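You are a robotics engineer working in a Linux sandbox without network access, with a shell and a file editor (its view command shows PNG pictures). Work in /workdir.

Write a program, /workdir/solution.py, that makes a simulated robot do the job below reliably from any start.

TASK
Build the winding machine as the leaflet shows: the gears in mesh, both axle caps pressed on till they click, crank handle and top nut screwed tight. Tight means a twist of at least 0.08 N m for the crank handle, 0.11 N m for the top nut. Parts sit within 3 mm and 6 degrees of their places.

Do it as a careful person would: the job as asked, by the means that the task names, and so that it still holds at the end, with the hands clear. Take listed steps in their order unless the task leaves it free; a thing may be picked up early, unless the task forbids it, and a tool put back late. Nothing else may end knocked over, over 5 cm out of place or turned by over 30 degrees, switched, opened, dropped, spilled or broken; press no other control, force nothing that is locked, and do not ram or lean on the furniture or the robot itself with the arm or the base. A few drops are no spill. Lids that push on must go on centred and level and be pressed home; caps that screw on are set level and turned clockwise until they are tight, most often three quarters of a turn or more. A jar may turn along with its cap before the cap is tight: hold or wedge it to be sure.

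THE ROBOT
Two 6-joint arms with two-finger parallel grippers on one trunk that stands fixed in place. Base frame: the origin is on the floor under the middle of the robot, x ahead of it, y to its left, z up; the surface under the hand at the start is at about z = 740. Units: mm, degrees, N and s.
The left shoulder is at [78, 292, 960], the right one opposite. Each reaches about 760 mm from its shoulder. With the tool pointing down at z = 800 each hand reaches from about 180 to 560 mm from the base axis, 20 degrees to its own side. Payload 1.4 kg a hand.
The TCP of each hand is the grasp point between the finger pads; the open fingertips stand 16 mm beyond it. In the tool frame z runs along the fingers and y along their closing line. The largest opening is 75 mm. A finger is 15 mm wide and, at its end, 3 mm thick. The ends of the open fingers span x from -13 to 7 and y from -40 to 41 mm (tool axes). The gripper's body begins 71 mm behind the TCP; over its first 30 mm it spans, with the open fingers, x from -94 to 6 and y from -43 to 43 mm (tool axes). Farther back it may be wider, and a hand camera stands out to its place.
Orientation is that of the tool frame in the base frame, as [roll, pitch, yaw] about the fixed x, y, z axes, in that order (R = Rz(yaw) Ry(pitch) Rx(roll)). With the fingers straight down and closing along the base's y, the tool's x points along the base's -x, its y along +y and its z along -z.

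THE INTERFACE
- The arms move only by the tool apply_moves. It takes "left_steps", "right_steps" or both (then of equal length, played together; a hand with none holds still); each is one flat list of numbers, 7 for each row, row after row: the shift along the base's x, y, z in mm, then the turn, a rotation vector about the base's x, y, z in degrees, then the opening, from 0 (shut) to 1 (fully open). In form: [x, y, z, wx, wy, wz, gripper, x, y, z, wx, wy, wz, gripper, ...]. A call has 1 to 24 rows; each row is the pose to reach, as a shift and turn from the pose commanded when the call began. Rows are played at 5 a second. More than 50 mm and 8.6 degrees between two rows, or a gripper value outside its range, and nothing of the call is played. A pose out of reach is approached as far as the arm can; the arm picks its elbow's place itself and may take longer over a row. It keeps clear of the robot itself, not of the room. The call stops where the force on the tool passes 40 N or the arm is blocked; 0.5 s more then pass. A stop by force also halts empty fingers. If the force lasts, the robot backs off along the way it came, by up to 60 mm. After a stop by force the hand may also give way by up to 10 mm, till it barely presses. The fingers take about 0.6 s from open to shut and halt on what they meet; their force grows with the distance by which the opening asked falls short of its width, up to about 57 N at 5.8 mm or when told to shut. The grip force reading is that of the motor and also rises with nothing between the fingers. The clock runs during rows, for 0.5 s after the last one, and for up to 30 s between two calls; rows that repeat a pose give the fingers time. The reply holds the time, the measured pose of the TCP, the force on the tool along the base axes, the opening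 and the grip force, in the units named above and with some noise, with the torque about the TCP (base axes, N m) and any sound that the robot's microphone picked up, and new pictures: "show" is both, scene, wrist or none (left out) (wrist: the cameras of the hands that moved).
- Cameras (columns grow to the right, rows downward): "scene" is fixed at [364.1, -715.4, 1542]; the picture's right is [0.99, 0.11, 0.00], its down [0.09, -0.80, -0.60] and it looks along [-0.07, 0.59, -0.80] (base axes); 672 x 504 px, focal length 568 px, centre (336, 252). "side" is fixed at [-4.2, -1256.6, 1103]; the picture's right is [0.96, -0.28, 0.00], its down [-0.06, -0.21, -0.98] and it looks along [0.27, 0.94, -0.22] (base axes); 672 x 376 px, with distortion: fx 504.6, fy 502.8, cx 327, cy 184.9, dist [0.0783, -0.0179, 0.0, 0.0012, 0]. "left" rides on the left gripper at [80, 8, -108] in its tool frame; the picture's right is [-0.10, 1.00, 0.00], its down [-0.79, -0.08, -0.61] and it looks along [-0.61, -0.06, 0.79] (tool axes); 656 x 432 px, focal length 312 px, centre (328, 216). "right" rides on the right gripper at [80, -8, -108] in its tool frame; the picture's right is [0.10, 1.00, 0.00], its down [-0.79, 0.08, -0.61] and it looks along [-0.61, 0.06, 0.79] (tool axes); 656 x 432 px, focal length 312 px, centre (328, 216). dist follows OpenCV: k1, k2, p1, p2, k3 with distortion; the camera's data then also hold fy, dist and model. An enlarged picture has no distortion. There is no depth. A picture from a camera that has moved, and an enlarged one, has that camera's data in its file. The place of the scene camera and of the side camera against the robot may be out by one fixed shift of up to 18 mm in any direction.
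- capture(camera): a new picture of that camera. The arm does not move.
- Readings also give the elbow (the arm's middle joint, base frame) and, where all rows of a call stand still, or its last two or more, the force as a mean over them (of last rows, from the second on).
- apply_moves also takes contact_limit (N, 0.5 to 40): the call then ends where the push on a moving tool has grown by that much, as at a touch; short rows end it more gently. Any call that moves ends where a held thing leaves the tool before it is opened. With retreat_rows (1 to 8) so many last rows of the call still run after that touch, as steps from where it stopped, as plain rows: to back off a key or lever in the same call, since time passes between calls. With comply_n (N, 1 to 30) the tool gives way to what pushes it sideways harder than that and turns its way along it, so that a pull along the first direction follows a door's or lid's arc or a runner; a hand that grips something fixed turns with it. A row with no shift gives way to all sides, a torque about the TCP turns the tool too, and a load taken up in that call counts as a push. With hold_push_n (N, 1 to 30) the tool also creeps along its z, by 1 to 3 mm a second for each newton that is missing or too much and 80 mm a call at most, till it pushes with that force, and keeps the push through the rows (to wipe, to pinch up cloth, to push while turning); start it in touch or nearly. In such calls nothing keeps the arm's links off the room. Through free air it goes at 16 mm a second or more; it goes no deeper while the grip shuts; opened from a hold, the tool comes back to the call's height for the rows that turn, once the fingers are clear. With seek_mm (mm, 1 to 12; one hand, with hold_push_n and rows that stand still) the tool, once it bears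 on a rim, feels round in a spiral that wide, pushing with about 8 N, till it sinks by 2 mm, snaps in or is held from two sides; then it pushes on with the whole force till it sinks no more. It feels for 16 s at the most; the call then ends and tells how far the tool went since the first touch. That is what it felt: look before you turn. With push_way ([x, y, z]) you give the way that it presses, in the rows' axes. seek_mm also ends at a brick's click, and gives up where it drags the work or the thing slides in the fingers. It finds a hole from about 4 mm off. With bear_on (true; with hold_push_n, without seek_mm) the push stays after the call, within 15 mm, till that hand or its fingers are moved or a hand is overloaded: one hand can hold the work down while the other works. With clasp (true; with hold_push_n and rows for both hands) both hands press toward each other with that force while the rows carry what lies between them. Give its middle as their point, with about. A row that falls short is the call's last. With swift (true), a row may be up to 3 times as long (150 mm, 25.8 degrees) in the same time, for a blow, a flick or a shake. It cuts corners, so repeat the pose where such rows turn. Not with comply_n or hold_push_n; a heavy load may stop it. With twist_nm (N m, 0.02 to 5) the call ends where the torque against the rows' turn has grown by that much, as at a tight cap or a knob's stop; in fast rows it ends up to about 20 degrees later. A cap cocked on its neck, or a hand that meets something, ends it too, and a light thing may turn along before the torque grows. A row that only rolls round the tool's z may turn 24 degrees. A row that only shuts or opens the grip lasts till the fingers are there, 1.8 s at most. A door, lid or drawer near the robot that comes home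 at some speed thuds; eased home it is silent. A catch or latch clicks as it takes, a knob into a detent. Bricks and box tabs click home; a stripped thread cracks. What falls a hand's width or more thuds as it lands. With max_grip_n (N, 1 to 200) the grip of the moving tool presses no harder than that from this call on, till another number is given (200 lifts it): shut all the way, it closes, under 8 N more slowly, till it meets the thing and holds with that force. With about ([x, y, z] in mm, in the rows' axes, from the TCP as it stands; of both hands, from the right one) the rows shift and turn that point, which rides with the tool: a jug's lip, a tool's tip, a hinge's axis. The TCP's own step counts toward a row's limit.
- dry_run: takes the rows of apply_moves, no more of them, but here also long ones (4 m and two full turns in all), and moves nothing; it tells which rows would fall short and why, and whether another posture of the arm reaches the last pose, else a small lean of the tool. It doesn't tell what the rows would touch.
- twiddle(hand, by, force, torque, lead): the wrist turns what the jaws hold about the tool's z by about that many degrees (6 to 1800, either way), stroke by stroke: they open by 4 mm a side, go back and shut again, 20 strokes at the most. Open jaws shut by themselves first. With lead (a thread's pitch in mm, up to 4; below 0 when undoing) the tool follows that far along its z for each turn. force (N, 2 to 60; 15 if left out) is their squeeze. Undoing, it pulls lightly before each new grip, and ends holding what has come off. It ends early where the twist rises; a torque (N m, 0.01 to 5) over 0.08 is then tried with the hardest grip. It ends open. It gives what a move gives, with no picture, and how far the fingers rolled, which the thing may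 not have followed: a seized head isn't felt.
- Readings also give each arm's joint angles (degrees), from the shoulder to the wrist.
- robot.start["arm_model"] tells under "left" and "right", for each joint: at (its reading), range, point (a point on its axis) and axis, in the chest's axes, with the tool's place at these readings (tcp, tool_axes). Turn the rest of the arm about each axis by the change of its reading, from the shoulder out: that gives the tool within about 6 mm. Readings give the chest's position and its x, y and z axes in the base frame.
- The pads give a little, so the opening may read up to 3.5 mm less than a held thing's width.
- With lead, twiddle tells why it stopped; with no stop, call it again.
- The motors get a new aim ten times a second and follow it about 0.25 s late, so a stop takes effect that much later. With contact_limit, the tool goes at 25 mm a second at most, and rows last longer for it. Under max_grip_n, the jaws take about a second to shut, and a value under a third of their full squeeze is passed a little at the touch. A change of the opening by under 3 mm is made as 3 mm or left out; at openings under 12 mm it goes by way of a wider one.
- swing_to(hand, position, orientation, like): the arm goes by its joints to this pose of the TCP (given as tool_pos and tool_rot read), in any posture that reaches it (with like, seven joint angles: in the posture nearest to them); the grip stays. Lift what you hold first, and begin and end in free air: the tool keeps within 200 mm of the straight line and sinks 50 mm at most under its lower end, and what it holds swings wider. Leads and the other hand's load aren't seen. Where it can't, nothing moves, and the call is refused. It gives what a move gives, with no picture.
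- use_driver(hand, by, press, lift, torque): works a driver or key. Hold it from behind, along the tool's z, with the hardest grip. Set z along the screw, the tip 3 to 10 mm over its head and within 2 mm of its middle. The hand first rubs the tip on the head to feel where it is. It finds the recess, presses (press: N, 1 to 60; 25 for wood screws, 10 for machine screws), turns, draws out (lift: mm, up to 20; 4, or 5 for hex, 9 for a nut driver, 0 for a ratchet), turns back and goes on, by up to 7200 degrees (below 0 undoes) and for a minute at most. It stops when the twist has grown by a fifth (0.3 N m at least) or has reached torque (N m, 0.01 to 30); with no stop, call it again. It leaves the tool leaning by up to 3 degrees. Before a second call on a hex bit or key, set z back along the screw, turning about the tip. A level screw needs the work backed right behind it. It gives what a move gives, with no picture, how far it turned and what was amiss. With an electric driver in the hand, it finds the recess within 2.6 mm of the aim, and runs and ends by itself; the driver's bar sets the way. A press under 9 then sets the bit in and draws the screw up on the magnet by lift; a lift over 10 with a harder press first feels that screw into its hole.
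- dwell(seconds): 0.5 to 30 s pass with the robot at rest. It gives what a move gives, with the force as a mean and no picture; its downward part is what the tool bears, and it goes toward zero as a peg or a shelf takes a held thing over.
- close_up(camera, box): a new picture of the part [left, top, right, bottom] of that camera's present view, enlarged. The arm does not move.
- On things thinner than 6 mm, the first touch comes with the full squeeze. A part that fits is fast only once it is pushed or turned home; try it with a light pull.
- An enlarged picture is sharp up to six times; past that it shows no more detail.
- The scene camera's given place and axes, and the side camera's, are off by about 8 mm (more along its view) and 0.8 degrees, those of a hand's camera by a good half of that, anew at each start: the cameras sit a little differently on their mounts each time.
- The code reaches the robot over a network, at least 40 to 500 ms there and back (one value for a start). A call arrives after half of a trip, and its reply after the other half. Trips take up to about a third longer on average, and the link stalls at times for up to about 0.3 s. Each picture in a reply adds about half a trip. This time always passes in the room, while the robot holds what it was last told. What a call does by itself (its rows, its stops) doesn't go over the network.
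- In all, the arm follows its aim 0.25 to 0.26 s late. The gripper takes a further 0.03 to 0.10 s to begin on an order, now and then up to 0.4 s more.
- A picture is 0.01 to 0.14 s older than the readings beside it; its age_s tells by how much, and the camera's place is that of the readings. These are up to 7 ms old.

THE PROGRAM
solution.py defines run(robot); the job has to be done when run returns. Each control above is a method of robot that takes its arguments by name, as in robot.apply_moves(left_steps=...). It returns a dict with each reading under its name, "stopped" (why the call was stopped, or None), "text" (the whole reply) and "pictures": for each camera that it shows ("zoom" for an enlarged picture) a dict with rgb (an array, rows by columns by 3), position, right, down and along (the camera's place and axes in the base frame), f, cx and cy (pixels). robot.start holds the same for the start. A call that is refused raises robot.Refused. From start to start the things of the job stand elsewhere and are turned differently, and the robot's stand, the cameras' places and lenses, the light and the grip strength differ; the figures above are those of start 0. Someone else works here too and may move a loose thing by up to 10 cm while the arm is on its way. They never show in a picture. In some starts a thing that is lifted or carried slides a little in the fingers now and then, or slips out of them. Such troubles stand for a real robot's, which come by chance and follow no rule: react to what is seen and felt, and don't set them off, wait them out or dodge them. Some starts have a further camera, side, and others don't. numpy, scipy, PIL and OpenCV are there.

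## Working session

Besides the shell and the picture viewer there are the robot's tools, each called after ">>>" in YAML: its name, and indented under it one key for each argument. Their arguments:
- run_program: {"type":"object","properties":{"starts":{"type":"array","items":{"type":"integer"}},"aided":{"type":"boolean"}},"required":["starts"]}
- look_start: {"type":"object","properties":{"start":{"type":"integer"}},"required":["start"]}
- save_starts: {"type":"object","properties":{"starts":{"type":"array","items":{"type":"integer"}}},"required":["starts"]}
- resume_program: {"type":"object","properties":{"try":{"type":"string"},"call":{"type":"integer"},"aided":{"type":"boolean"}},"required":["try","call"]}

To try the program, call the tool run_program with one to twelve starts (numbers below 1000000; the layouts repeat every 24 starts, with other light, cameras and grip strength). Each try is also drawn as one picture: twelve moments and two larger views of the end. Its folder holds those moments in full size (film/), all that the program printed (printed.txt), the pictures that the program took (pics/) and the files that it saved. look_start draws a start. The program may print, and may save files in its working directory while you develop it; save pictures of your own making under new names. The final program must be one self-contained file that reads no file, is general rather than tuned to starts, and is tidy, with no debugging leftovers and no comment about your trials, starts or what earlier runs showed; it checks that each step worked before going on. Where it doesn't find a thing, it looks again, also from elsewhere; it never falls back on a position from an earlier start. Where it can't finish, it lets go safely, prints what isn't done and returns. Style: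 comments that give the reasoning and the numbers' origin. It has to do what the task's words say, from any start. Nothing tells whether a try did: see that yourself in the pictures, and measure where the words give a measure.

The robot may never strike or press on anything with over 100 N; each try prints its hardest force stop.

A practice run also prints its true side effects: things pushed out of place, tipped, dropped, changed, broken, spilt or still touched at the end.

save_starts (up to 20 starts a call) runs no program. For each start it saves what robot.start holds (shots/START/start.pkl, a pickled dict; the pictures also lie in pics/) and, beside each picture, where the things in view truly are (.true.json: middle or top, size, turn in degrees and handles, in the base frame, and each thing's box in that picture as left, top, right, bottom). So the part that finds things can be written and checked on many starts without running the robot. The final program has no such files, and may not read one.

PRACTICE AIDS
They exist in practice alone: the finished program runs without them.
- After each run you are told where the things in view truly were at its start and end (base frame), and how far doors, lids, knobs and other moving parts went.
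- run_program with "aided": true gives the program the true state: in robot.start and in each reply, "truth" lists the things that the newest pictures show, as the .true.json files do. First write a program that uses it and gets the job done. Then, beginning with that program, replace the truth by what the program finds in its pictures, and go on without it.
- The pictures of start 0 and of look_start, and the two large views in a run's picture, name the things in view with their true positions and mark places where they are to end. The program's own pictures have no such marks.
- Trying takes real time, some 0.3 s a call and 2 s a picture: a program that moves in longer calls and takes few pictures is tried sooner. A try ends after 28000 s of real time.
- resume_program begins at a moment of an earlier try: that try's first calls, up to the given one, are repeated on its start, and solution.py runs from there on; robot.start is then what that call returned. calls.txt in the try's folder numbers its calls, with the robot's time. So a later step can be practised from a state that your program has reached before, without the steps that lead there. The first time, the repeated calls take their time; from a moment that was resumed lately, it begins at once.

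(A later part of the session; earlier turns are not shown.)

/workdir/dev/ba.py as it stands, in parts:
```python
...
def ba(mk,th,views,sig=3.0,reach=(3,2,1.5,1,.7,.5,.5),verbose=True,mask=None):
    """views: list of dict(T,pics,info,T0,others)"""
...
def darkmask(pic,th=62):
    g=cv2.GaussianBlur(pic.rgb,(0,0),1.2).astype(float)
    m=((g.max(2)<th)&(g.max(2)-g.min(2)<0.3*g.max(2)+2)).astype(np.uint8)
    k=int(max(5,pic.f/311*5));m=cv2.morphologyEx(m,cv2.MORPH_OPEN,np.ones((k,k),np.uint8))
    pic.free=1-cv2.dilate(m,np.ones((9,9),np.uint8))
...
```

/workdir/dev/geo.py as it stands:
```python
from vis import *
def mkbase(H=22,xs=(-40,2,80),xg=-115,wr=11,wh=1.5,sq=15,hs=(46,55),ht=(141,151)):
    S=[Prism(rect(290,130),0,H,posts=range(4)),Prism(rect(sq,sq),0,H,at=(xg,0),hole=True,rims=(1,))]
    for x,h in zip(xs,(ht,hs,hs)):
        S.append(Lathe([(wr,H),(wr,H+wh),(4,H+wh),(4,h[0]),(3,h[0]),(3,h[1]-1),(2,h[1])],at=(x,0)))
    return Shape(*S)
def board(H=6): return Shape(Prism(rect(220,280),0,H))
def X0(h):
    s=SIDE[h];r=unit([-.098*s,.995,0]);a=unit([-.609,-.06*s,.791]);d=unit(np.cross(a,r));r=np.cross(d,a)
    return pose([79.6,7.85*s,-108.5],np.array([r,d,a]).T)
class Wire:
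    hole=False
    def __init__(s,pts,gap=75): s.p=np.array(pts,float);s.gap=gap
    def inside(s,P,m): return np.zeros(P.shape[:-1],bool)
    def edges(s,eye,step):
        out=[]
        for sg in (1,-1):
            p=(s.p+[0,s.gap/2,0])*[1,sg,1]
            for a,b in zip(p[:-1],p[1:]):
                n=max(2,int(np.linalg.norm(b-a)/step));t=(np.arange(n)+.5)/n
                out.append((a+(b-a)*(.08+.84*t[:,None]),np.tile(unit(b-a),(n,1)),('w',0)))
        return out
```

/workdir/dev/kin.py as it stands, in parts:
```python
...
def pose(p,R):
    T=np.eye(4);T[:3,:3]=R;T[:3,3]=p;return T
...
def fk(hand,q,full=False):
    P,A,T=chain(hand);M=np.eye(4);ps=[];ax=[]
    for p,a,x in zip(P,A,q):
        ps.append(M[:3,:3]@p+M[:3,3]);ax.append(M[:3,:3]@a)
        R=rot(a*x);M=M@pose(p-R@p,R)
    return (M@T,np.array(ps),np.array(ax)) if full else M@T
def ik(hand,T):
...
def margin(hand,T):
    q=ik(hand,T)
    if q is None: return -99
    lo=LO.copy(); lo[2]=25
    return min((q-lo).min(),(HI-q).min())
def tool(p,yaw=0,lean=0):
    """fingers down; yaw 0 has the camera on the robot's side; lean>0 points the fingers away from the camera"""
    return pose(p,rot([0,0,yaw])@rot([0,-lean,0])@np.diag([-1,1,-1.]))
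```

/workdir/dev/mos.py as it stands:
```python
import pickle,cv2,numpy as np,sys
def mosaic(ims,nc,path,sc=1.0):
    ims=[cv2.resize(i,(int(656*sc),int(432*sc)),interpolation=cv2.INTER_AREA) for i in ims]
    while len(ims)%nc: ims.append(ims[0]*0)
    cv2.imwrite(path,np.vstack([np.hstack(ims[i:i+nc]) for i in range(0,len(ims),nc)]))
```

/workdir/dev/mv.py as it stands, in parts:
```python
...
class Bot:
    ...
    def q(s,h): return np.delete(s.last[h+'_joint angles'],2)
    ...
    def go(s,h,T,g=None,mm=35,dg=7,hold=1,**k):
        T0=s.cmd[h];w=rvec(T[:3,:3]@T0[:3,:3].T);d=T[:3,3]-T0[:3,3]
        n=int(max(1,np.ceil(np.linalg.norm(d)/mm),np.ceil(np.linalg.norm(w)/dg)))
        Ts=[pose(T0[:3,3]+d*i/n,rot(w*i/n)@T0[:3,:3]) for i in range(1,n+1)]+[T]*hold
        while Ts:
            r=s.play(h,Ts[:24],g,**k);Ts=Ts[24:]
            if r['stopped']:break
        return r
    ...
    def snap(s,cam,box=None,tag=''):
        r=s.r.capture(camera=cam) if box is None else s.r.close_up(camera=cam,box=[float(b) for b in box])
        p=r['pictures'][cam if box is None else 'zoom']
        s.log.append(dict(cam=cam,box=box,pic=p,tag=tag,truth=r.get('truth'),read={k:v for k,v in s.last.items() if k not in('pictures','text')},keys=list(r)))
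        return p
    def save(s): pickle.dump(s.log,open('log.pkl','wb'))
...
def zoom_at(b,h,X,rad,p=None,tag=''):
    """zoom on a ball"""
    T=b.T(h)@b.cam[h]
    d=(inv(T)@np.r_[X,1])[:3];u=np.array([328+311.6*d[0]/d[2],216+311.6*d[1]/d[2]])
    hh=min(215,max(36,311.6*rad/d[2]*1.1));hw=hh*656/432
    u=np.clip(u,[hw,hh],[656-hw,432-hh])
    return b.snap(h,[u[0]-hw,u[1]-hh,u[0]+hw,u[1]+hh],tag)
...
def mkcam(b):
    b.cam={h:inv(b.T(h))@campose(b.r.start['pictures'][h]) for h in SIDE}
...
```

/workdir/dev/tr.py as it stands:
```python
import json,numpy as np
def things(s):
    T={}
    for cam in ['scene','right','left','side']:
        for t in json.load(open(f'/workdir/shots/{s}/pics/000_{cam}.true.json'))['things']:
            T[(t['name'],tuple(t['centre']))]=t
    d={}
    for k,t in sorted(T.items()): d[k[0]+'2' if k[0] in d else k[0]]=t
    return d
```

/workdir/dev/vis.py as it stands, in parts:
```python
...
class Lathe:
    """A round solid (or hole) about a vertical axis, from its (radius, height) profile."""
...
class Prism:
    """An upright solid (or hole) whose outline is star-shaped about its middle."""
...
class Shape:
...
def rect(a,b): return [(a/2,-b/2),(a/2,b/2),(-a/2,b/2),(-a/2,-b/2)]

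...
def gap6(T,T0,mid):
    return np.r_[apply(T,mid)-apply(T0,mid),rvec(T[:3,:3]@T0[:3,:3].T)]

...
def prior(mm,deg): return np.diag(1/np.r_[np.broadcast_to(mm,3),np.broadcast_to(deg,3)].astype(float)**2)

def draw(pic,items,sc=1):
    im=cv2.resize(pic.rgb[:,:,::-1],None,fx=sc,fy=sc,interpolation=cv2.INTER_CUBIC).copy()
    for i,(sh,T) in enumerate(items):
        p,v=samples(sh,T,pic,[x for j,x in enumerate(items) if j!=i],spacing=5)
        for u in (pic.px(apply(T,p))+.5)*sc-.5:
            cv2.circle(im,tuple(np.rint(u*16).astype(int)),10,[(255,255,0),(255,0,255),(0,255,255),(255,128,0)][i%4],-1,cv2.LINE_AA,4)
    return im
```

View /workdir/v/a.png

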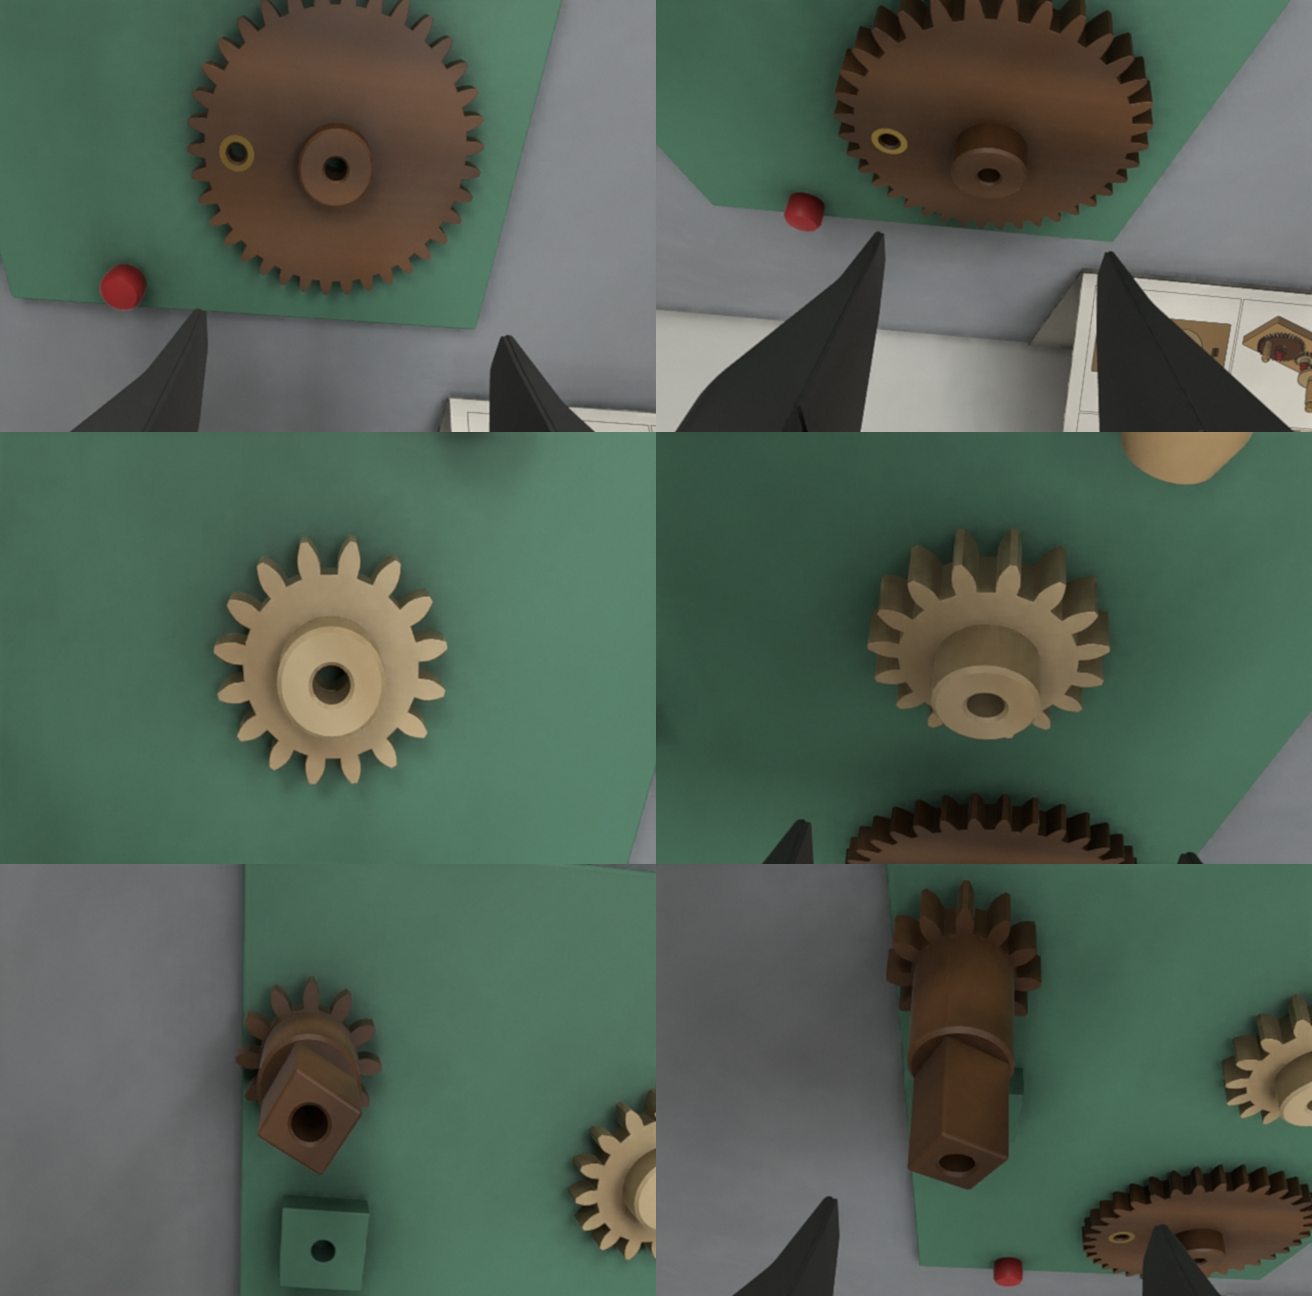

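View /workdir/v/b.png

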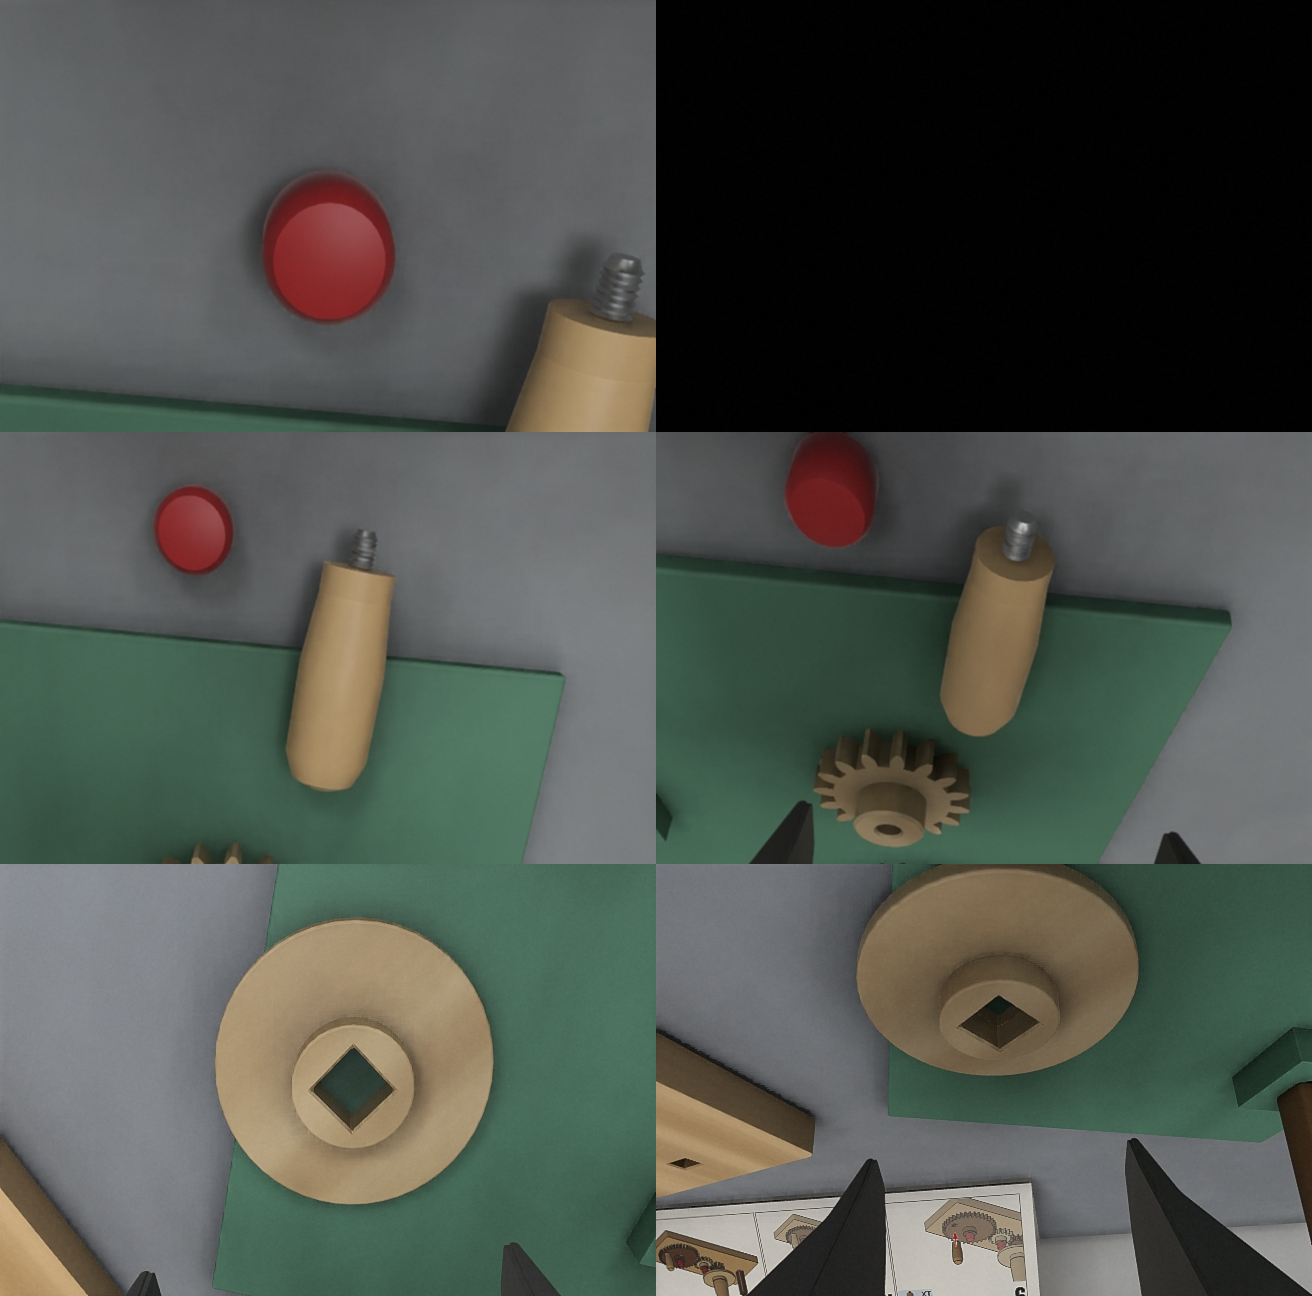

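View /workdir/v/c.png

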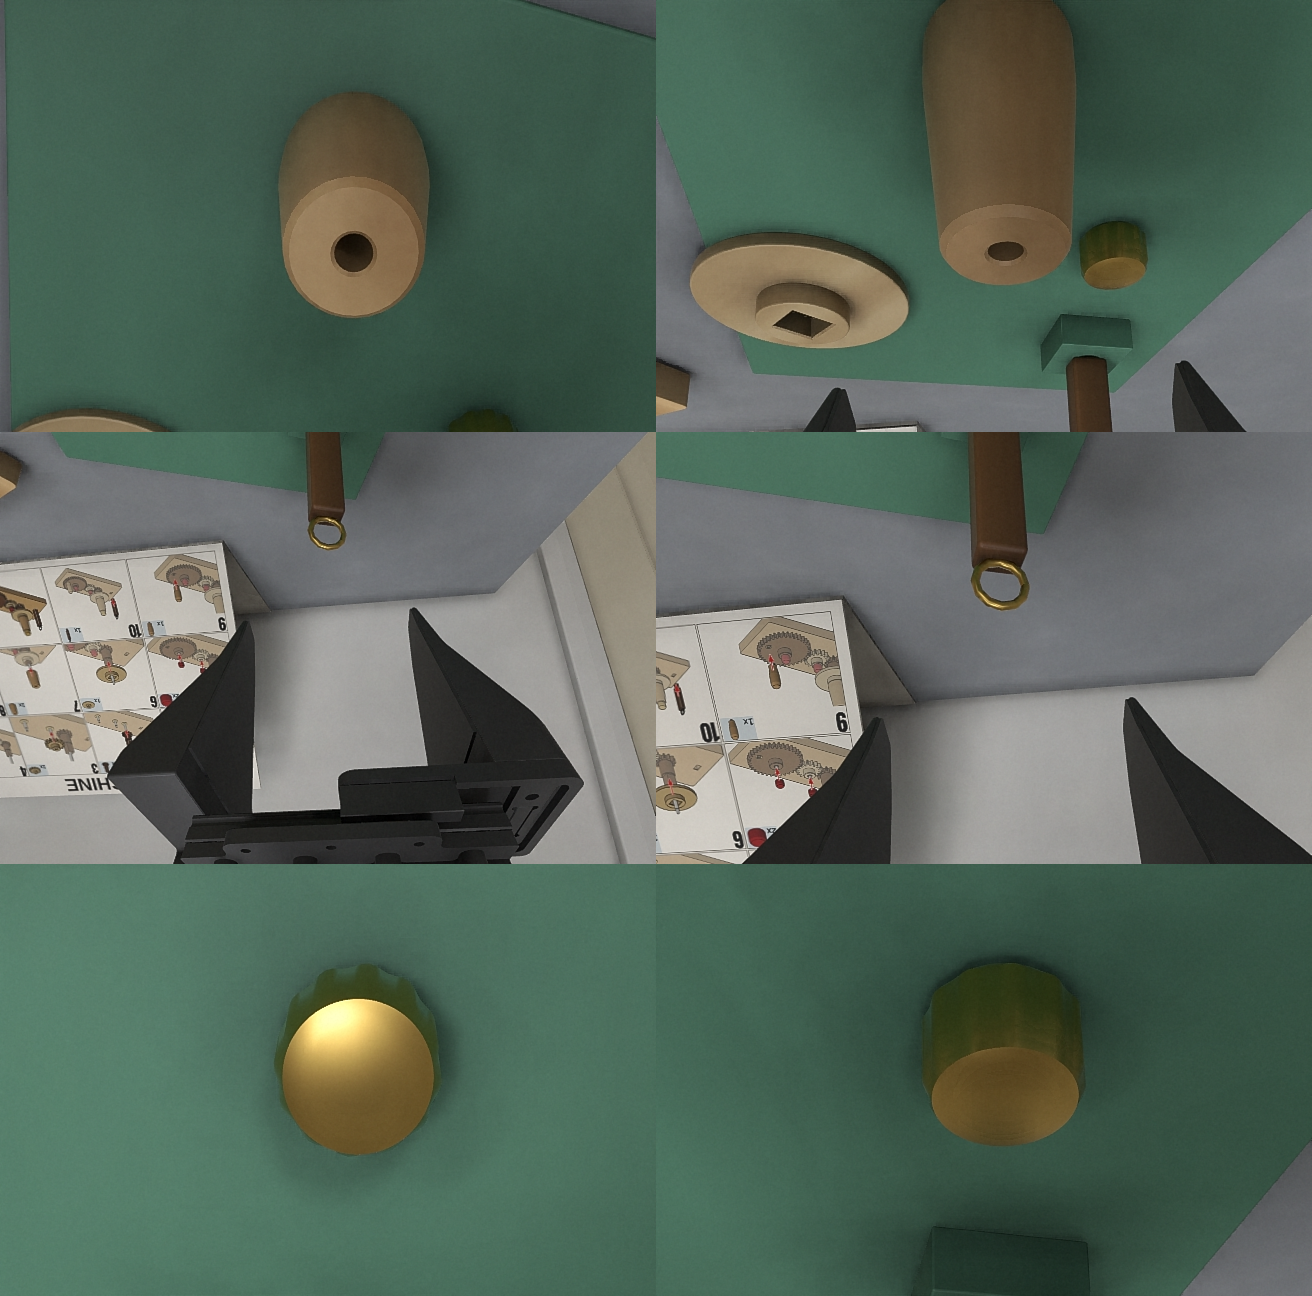

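```bash
cd /workdir; cat > dev/parts0.py <<'E'
from ba import *
def teeth(n,rr,rt,w0,w1,w2,w3):
    rp=1.5*n;o=[]
    for i in range(n):
        a=2*np.pi*i/n;R=np.array([[np.cos(a),-np.sin(a)],[np.sin(a),np.cos(a)]])
        pts=[(np.sqrt(rr**2-w0**2),-w0),(rp-1,-w1),(rp+1.2,-w2),(rt,-w3)]
        pts=pts+[(x,-y) for x,y in pts[::-1]]
        o+=[R@p for p in pts]
    return o
def large(h=12,rr=50.25,rt=57,w0=2.6,w1=2.3,w2=1.7,w3=.9,rh=13,c=1,rb=4.3,ri=40,r1=6,r2=3.2,ai=0,H=22):
    return Shape(Prism(teeth(36,rr,rt,w0,w1,w2,w3),0,h),Lathe([(rh,h),(rh,H-c),(rh-c,H)]),Lathe([(rb,0),(rb,H)],hole=True,skip=(0,)),
      Lathe([(r1,h-1),(r1,h+.2)],at=(ri*np.cos(np.radians(ai)),ri*np.sin(np.radians(ai))),skip=(0,)))
def idler(h=12,rr=20.25,rt=27,w0=1.9,w1=2.2,w2=1.7,w3=.7,rh=11,c=1,rb=4.3,H=22):
    return Shape(Prism(teeth(16,rr,rt,w0,w1,w2,w3),0,h),Lathe([(rh,h),(rh,H-c),(rh-c,H)]),Lathe([(rb,0),(rb,H)],hole=True,skip=(0,)))
def spindle(h=12,rr=14.25,rt=21,w0=1.6,w1=2.1,w2=1.7,w3=.7,rh=12,c=1,rb=4.3,hs=42,sq=16,H=68,a=0):
    R=rot([0,0,a])[:2,:2]
    return Shape(Prism(teeth(12,rr,rt,w0,w1,w2,w3),0,h),Lathe([(rh,h),(rh,hs-c),(rh-c,hs)]),Prism(np.array(rect(sq,sq))@R.T,hs,H,posts=range(4)),Lathe([(rb,0),(rb,H)],hole=True,skip=(0,)))
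def plate(r=45,h=6,rh=18,c=1,sq=16.6,H=16,c0=.7):
    return Shape(Lathe([(r,0),(r,h-c0),(r-c0,h),(rh,h),(rh,H-c),(rh-c,H)]),Prism(rect(sq,sq),0,H,hole=True))
def core(r0=19.5,r1=15,c=1.5,rb=4.3,H=60):
    return Shape(Lathe([(r0,0),(r1,H-c),(r1-c,H)]),Lathe([(rb,0),(rb,H)],hole=True,skip=(0,)))
def cap(r=9,h=11,r1=7.5,H=14):
    return Shape(Lathe([(r,0),(r,h),(r1,H)]))
def nut(r=12.6,h=15,r1=11.5,H=17):
    return Shape(Lathe([(r,0),(r,h),(r1,H)],skip=(1,)))
def handle(rs=2.8,z0=10,r0=9,z1=18,r1=9.2,z2=30,r2=10.2,z3=52,r3=10.5,r4=7.5,H=60):
    return Shape(Lathe([(rs-.8,0),(rs,1),(rs,z0),(r0,z0+.01),(r1,z1),(r2,z2),(r3,z3),(r4,H)],skip=(1,4,5,6)))
E
cat > t.py <<'E'
import sys;sys.path.insert(0,'dev')
from parts0 import *
from mos import *
from tr import things
import inspect
L=pickle.load(open('runs/007_start11/log.pkl','rb'));tt=things(11)
def dfl(f): return {k:p.default for k,p in inspect.signature(f).parameters.items()}
ims=[]
for name,mk,idx in (('large gear',large,(1,3)),('idler gear',idler,(5,7)),('spindle gear',spindle,(9,11)),('yarn plate',plate,(21,23)),('winding core',core,(25,27)),('top nut',nut,(31,33))):
    t=tt[name];W=pose(np.array(t['centre'])-[0,0,t['size'][2]/2],rot([0,0,t['yaw']]));th=dfl(mk);sh=mk();views=[]
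    for i in idx:
        p=Pic(L[i]['pic']);darkmask(p,40);T0=inv(p.T)@W;best=None
        for dx in (-8,0,8):
          for dy in (-8,0,8):
            T1=T0.copy();T1[:2,3]+=[dx,dy]
            T,s,H,n=fit(sh,T1,[p],prior(10,2),reach=(8,5,3,2,1),T0=T0)
            if best is None or s>best[1]: best=T,s
        print(name,best[1],gap6(best[0],T0,sh.mid))
        views.append(dict(T=best[0],T0=T0,pics=[p],info=prior(6,2)))
    th=ba(mk,th,views,sig=dict(H=.1,rt=.15,r=.15 if mk is plate else .3,r0=.3,a=10,ai=10))
    for v in views: ims.append(draw(v['pics'][0],[(mk(**th),v['T'])]))
mosaic(ims[:6],2,'v/a.png');mosaic(ims[6:],2,'v/b.png')
E
python3 t.py
```

```text
large gear 0.6382819768134733 [ 2.8   5.6   2.61 -3.8  -0.93  0.09]
large gear 0.6431192351670654 [ 2.47  9.73 -1.48 -3.54 -0.58  0.35]
h=10.68(0.12) rr=50.66(0.15) rt=57.09(0.15) w0=2.89(1.51) w1=2.61(1.50) w2=1.81(1.50) w3=0.98(1.50) rh=13.92(0.06) c=-0.00(0.06) rb=4.00(0.12) ri=40.02(0.19) r1=5.19(0.11) r2=3.20(3.00) ai=0.15(0.25) H=21.90(0.09)
idler gear 0.5821331404043681 [ 0.4   4.6   1.07 -4.57 -1.3   0.65]
idler gear 0.45221550123872417 [ 0.55  9.68 -2.75 -3.23 -1.25  0.35]
h=10.18(0.07) rr=20.78(0.08) rt=27.58(0.10) w0=2.25(0.05) w1=2.51(0.04) w2=2.06(0.06) w3=0.86(0.06) rh=12.21(0.05) c=0.01(0.03) rb=4.16(0.05) H=21.66(0.08)
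spindle gear 0.38680104075468963 [ -4.01   9.5  -16.53  -3.95  -2.    -0.11]
spindle gear 0.45269044021663774 [ -5.67  10.33 -15.77  -1.14  -0.66  -1.19]
h=9.54(0.12) rr=14.15(0.08) rt=20.67(0.09) w0=1.97(0.08) w1=2.33(0.07) w2=1.63(0.09) w3=0.40(0.13) rh=13.11(0.05) c=0.86(0.04) rb=3.92(0.06) hs=42.05(0.11) sq=17.10(0.09) H=68.06(0.10) a=1.04(0.20)
yarn plate 0.4757818759443665 [ 8.89  0.82  0.64  0.72 -0.63 -0.24]
yarn plate 0.5193076405286121 [ 4.98 -1.39  2.79  0.18  0.66  1.04]
r=45.32(0.14) h=5.62(0.09) rh=19.38(0.07) c=-0.03(0.04) sq=18.78(0.10) H=15.55(0.08) c0=-0.03(0.03)
winding core 0.6715967290549438 [ 6.2   1.72 -6.93  0.54  1.09  0.85]
winding core 0.6090389042820955 [ 4.56 -0.55 -3.3   0.97  0.26  0.94]
r0=21.01(0.10) r1=15.90(0.09) c=0.08(0.03) rb=4.27(0.06) H=59.92(0.10)
top nut 0.8062203220969123 [ 4.98 -2.41 -0.37 -0.23  1.62  1.26]
top nut 0.6249284936152601 [ 3.29 -4.36  4.83  0.28  0.24  0.75]
r=12.57(0.06) h=15.98(0.64) r1=11.70(0.08) H=16.86(0.07)
```

View /workdir/v/a.png

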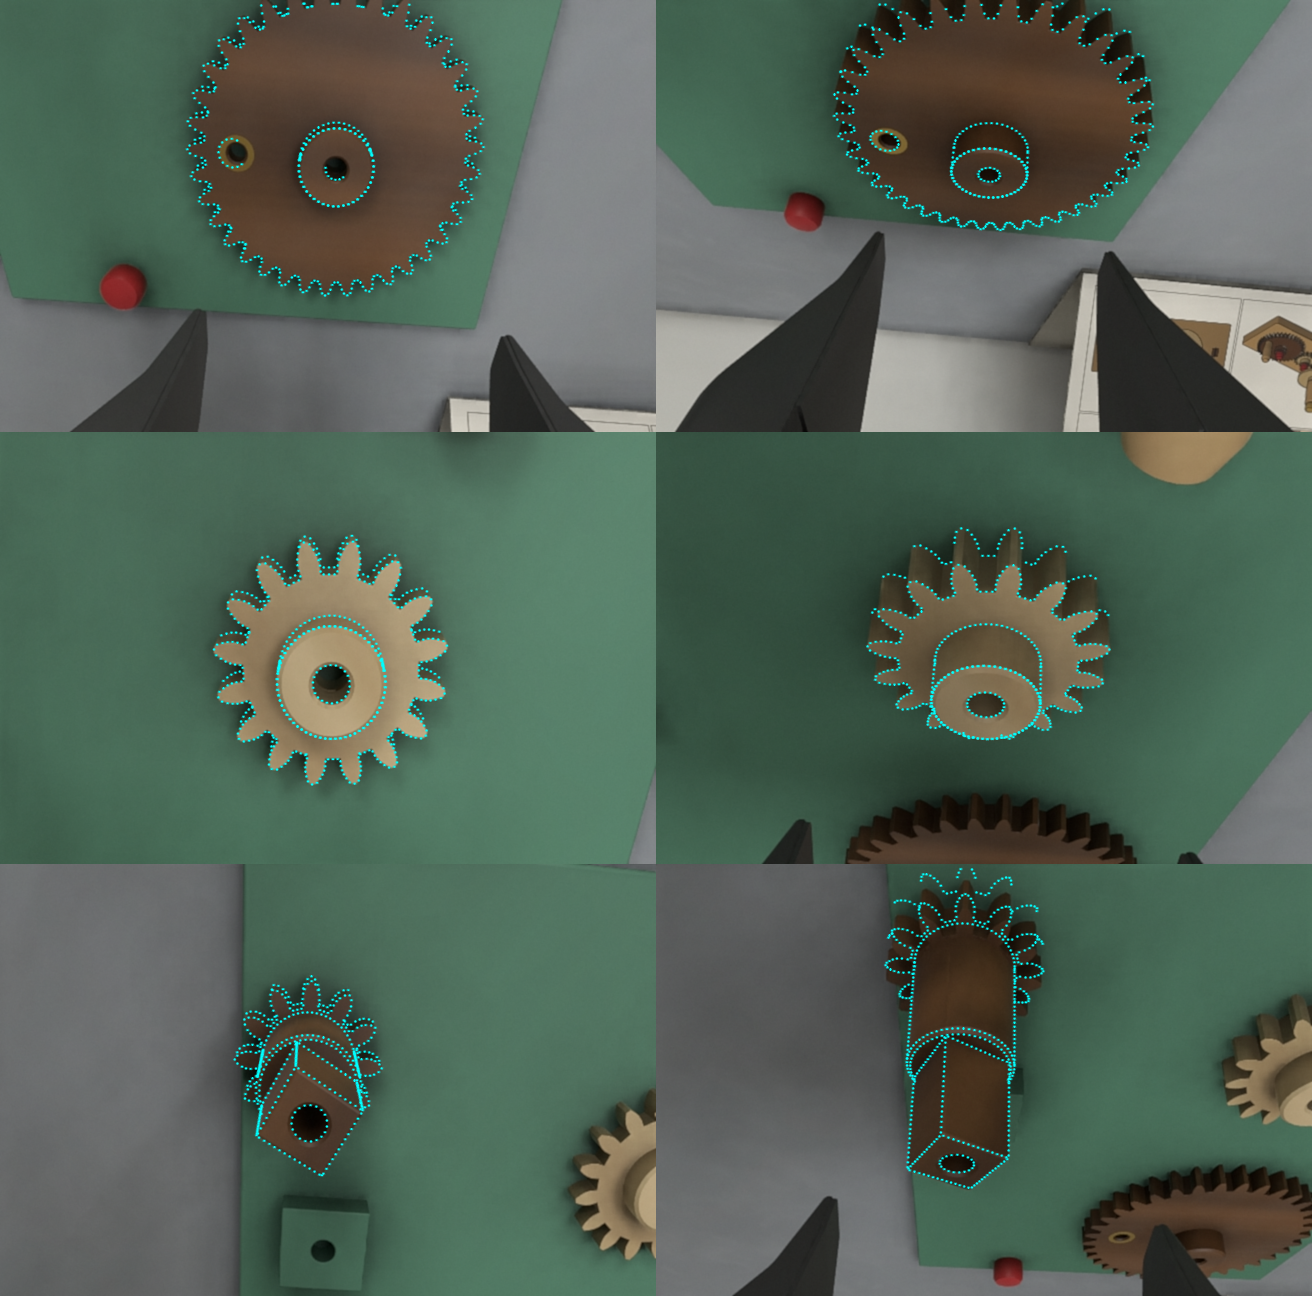

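View /workdir/v/b.png

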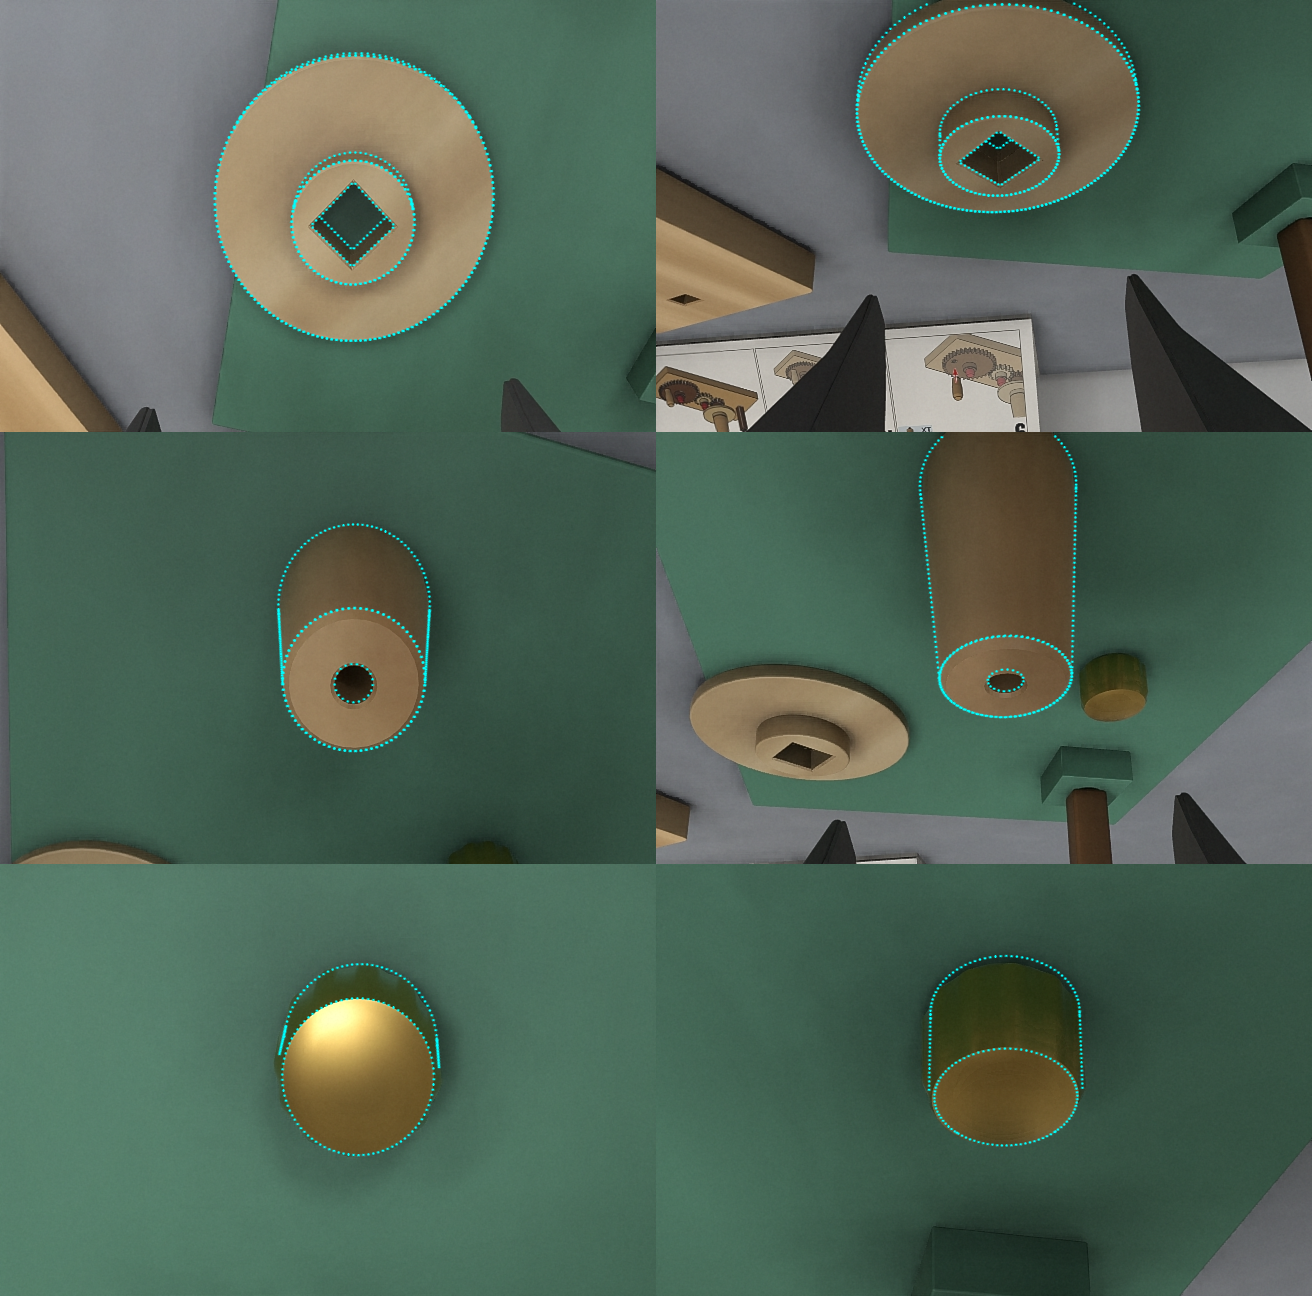

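```bash
cd /workdir; cat runs/010_start12/solution.py; cat runs/010_start12/printed.txt | head -40; cat runs/010_start12/calls.txt | head -30
```

```text
import sys;sys.path.insert(0,'/workdir/dev')
from mv import *
def run(robot):
    b=Bot(robot);t=truth(robot.start)['machine base']
    ex=rot([0,0,t['yaw']])[:,0];c=np.array(t['centre'])-46*ex;h='left'
    b.go(h,tool([c[0]-20,c[1]+10,940],-24,25),hold=3)
    T=tool([c[0],c[1],860],-24,25);b.go(h,T,hold=3);T[:3,3]-=b.err(h)[:3];b.go(h,T,hold=3,show='wrist')
    def rep(n):
        r=robot.capture(camera='scene');tt=truth(r)['machine base'];print(n,b.T(h)[:3,3],b.err(h),b.last['left_force'],b.last['left_wrist_torque'],b.last['left_finger_gap'],b.last['left_grasp_force'],tt['centre'],tt['yaw'],tt['tilt'],tt['foot_top_z'])
    b.go(h,T,g=0,hold=5,show='wrist');rep('grip')
    for i in range(4):
        T=T.copy();T[0,3]-=20;b.go(h,T,mm=6,hold=2);rep('drag')
    for i in range(4):
        T=pose(T[:3,3],rot([0,0,12])@T[:3,:3]);b.go(h,T,dg=3,hold=2);rep('turn')
    for i in range(3):
        T=T.copy();T[2,3]+=15;b.go(h,T,mm=6,hold=3);rep('lift')
    T=T.copy();T[2,3]-=45;b.go(h,T,mm=4,hold=3);rep('down')
    b.go(h,T,g=.6,hold=3);print(b.last['text'])
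    T=T.copy();T[2,3]+=80;b.go(h,T);rep('end')
grip [544.   79.7 870.8] [ 0.35 -1.47 22.9  -1.07 -0.4  -0.79] [-4.3, 2.3, 2.3] [-0.26, -0.15, -0.04] 7.6 52.3 [502.0, 66.0, 816.0] -160.0 0 [740.0, 891.0]
drag [542.2  78.1 871.5] [18.55 -3.07 23.6  -2.25 -2.83 -0.75] [9.5, -2.2, 5.5] [-0.22, 0.49, -0.19] 7.6 52.2 [502.0, 66.0, 816.0] -160.0 0 [740.0, 891.0]
drag [536.4  82.7 871.5] [32.75  1.53 23.6  -2.77 -5.12  1.32] [11.2, -0.6, 2.2] [-0.54, 0.23, -0.1] 7.6 51.5 [498.0, 70.0, 816.0] -158.0 0 [740.0, 891.0]
drag [518.4  93.8 873.3] [34.75 12.63 25.4  -1.55 -5.1   2.88] [10.6, 2.4, 3.4] [-0.66, 0.48, -0.09] 7.8 51.6 [482.0, 78.0, 818.0] -150.0 2 [740.0, 896.0]
drag [499.2  89.9 873.8] [35.55  8.73 25.9  -1.63 -5.5   2.92] [9.3, 1.9, 3.1] [-0.61, 0.25, -0.04] 7.6 52.6 [464.0, 72.0, 819.0] -147.0 3 [740.0, 897.0]
turn [494.3  94.7 871.6] [30.65 13.53 23.7  -0.87 -4.92  1.94] [4.8, 5.4, 2.2] [-0.65, 0.23, -0.19] 7.8 52.6 [460.0, 76.0, 817.0] -146.0 1 [740.0, 894.0]
turn [486.5  92.3 871.6] [22.85 11.13 23.7  -0.46 -4.71  1.52] [-0.9, 6.1, 0.9] [-0.41, -0.05, -0.17] 7.6 52.2 [452.0, 72.0, 817.0] -144.0 1 [740.0, 894.0]
turn [478.5  95.2 871.2] [14.85 14.03 23.3   0.12 -3.05  0.63] [-3.3, 8.7, 0.8] [-0.41, 0.01, -0.24] 7.6 51.7 [444.0, 73.0, 817.0] -141.0 1 [740.0, 893.0]
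turn [477.4  95.6 870.9] [13.75 14.43 23.    0.28 -3.17  0.96] [-4.1, 7.7, 0.0] [-0.37, -0.03, -0.15] 7.6 52.5 [444.0, 73.0, 816.0] -141.0 1 [740.0, 892.0]
lift [470.6  92.2 872.8] [ 6.95 11.03  9.9   0.87 -1.47  1.19] [-4.9, 7.2, -4.1] [-0.13, -0.23, -0.01] 7.6 52.0 [436.0, 69.0, 818.0] -140.0 2 [740.0, 896.0]
lift [461.6  90.1 879.1] [-2.05  8.93  1.2   1.45  0.75  0.66] [-6.1, 5.8, -6.5] [0.05, -0.28, 0.04] 7.6 52.4 [427.0, 68.0, 822.0] -139.0 4 [739.0, 905.0]
lift [460.4  90.3 888.9] [-3.25  9.13 -4.    1.75  1.43  0.6 ] [-5.1, 4.8, -6.6] [0.04, -0.25, -0.01] 7.6 52.4 [428.0, 70.0, 829.0] -140.0 6 [739.0, 920.0]
down [472.1  87.2 873.2] [ 8.45  6.03 25.3   0.46 -1.88  1.02] [2.1, 2.2, 1.1] [-0.25, 0.19, 0.0] 7.6 52.3 [437.0, 66.0, 818.0] -143.0 1 [740.0, 896.0]
time_s: 36.6
left_tool_pos: [470.0, 84.7, 872.3]
left_tool_rot: [-179.1, 26.0, -154.9]
left_force: [0.6, 0.5, 2.7]
left_mean force: [0.66, 0.28, 2.19]
left_wrist_torque: [0.05, 0.02, 0.03]
left_finger_gap: 44.6
left_grasp_force: 0.1
left_joint angles: [30.9, 36.3, 0.0, 81.3, 46.4, 110.8, 52.8]
left_elbow: [211.0, 209.0, 1173.1]
right_tool_pos: [289.9, -426.1, 1006.1]
right_tool_rot: [-179.2, -0.3, 179.2]
right_force: [-0.3, -0.6, 0.1]
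right_mean force: [-0.05, 0.07, 0.09]
right_wrist_torque: [0.01, -0.04, -0.02]
right_finger_gap: 75.1
right_grasp_force: 0.0
right_joint angles: [-24.4, 6.6, 0.0, 91.7, 81.6, 90.9, -23.6]
right_elbow: [106.0, -321.0, 1221.9]
left joints allow a turn about the tool's z of: [180.0, -60.0]
chest position: [0.2, -0.2, 959.9]
chest axes: [[1.0, 0.0, 0.0], [0.0, 1.0, 0.0], [0.0, 0.0, 1.0]]
end [467.   87.  926.5] [ 3.35  5.83 -1.4   0.96  0.97  0.69] [0.0, 1.0, -3.5] [-0.02, -0.07, 0.01] 44.6 0.0 [436.0, 68.0, 816.0] -143.0 0 [740.0, 891.0]
1 4.2 s apply_moves
2 6.0 s apply_moves
3 7.3 s apply_moves
4 9.7 s apply_moves
5 9.9 s capture
6 11.7 s apply_moves
7 11.8 s capture
8 13.6 s apply_moves
9 13.6 s capture
10 15.5 s apply_moves
11 15.5 s capture
12 17.4 s apply_moves
13 17.4 s capture
14 19.4 s apply_moves
15 19.5 s capture
16 21.3 s apply_moves
17 21.4 s capture
18 23.4 s apply_moves
19 23.5 s capture
20 25.5 s apply_moves
21 25.6 s capture
22 27.4 s apply_moves
23 27.5 s capture
24 29.3 s apply_moves
25 29.4 s capture
26 31.2 s apply_moves
27 31.3 s capture
28 34.9 s apply_moves
29 35.0 s capture
30 36.6 s apply_moves
```

View /workdir/runs/010_start12/film.png

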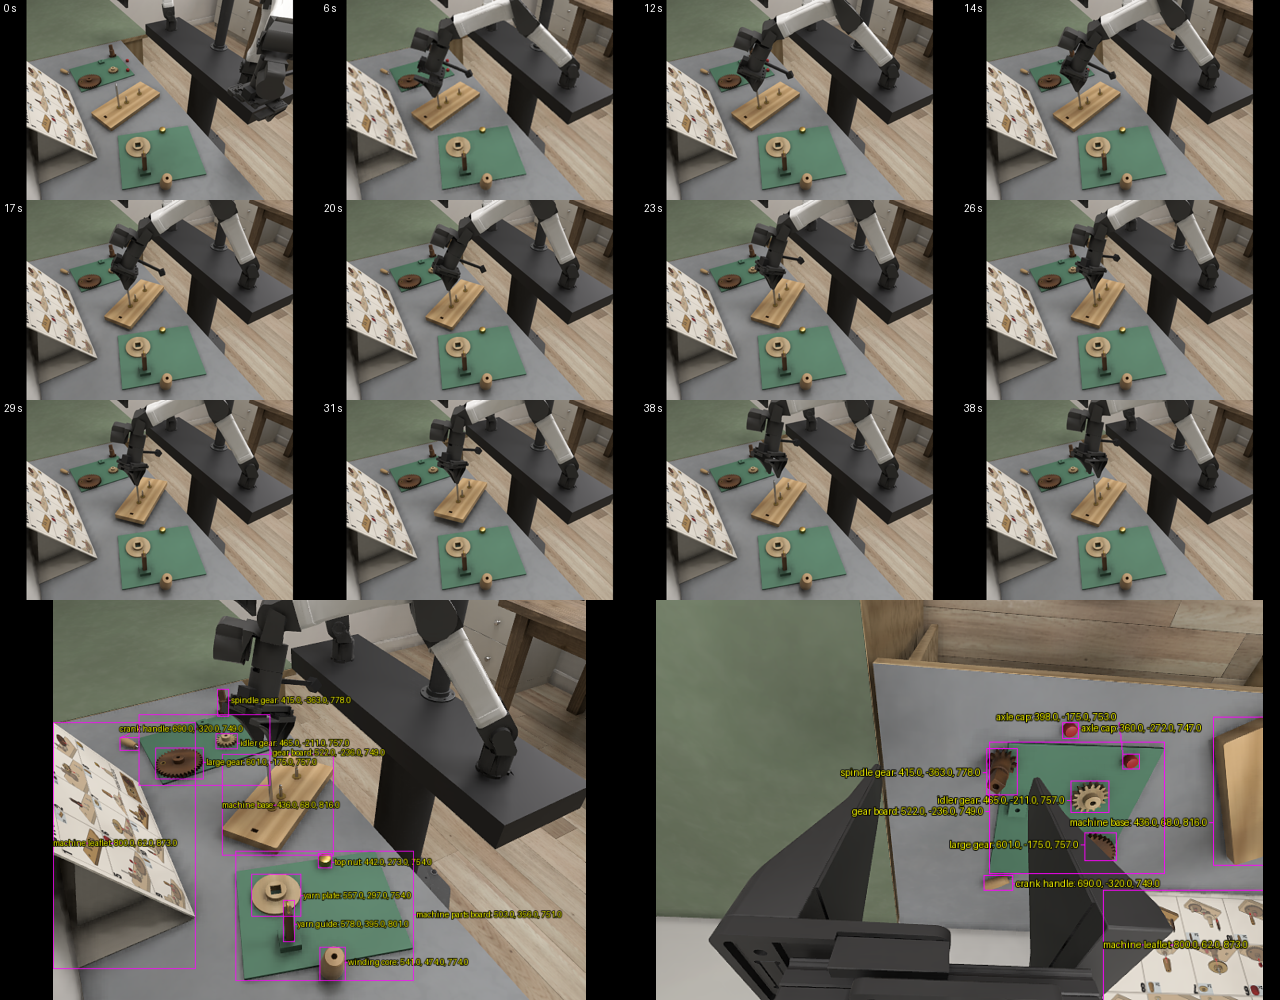

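```bash
cd /workdir; cat > solution.py <<'E'
import sys;sys.path.insert(0,'/workdir/dev')
from mv import *
def run(robot):
    b=Bot(robot);mkcam(b);rng=np.random.default_rng(1);D=[]
    def rec(h,tag):
        r=b.last;D.append(dict(h=h,tag=tag,cmd=b.cmd[h].copy(),T=b.T(h),q=b.q(h),F=r.get(h+'_mean force',r[h+'_force']),M=r[h+'_wrist_torque'],t=r['time_s']))
    # look at the left hand with the right camera
    b.go('right',tool([330,-250,930],75,50),hold=3)
    for yaw,g in ((0,1),(-90,1),(-90,0),(-45,.3),(60,1)):
        T=tool([380,60,880],yaw,0)
        if margin('left',T)<0: print('skip',yaw);continue
        b.go('left',T,g=g,hold=4);b.snap('right',tag='hand');zoom_at(b,'right',[380,60,950],125,tag='hand')
    b.go('left',tool([350,300,950],0,0),g=1)
    h='right'
    for P in (tool([420,-200,900],10,10),tool([600,-200,900],10,35),tool([330,-330,860],50,-10)):
        b.go(h,P,hold=3);robot.swing_to(hand=h,position=list(P[:3,3]),orientation=list(Rot.from_matrix(P[:3,:3]).as_euler('xyz',degrees=True)));b.go(h,P,hold=3);rec(h,'sync')
        q0=ik(h,P)
        seq=[2.5,2.7,2.9,3.0,3.1,3.2,3.2,1.5,0.5,0,-.3,-.6,-.9,-1.0,-1.1,-1.2,-1.2,-2.5,0,0.5,1]
        for x in seq:
            b.go(h,fk(h,q0+x*np.array([1,1,-1,1,1,1])),hold=2,mm=10);rec(h,x)
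    b.save();pickle.dump(D,open('D.pkl','wb'))
E
```

```text
(no output)
```

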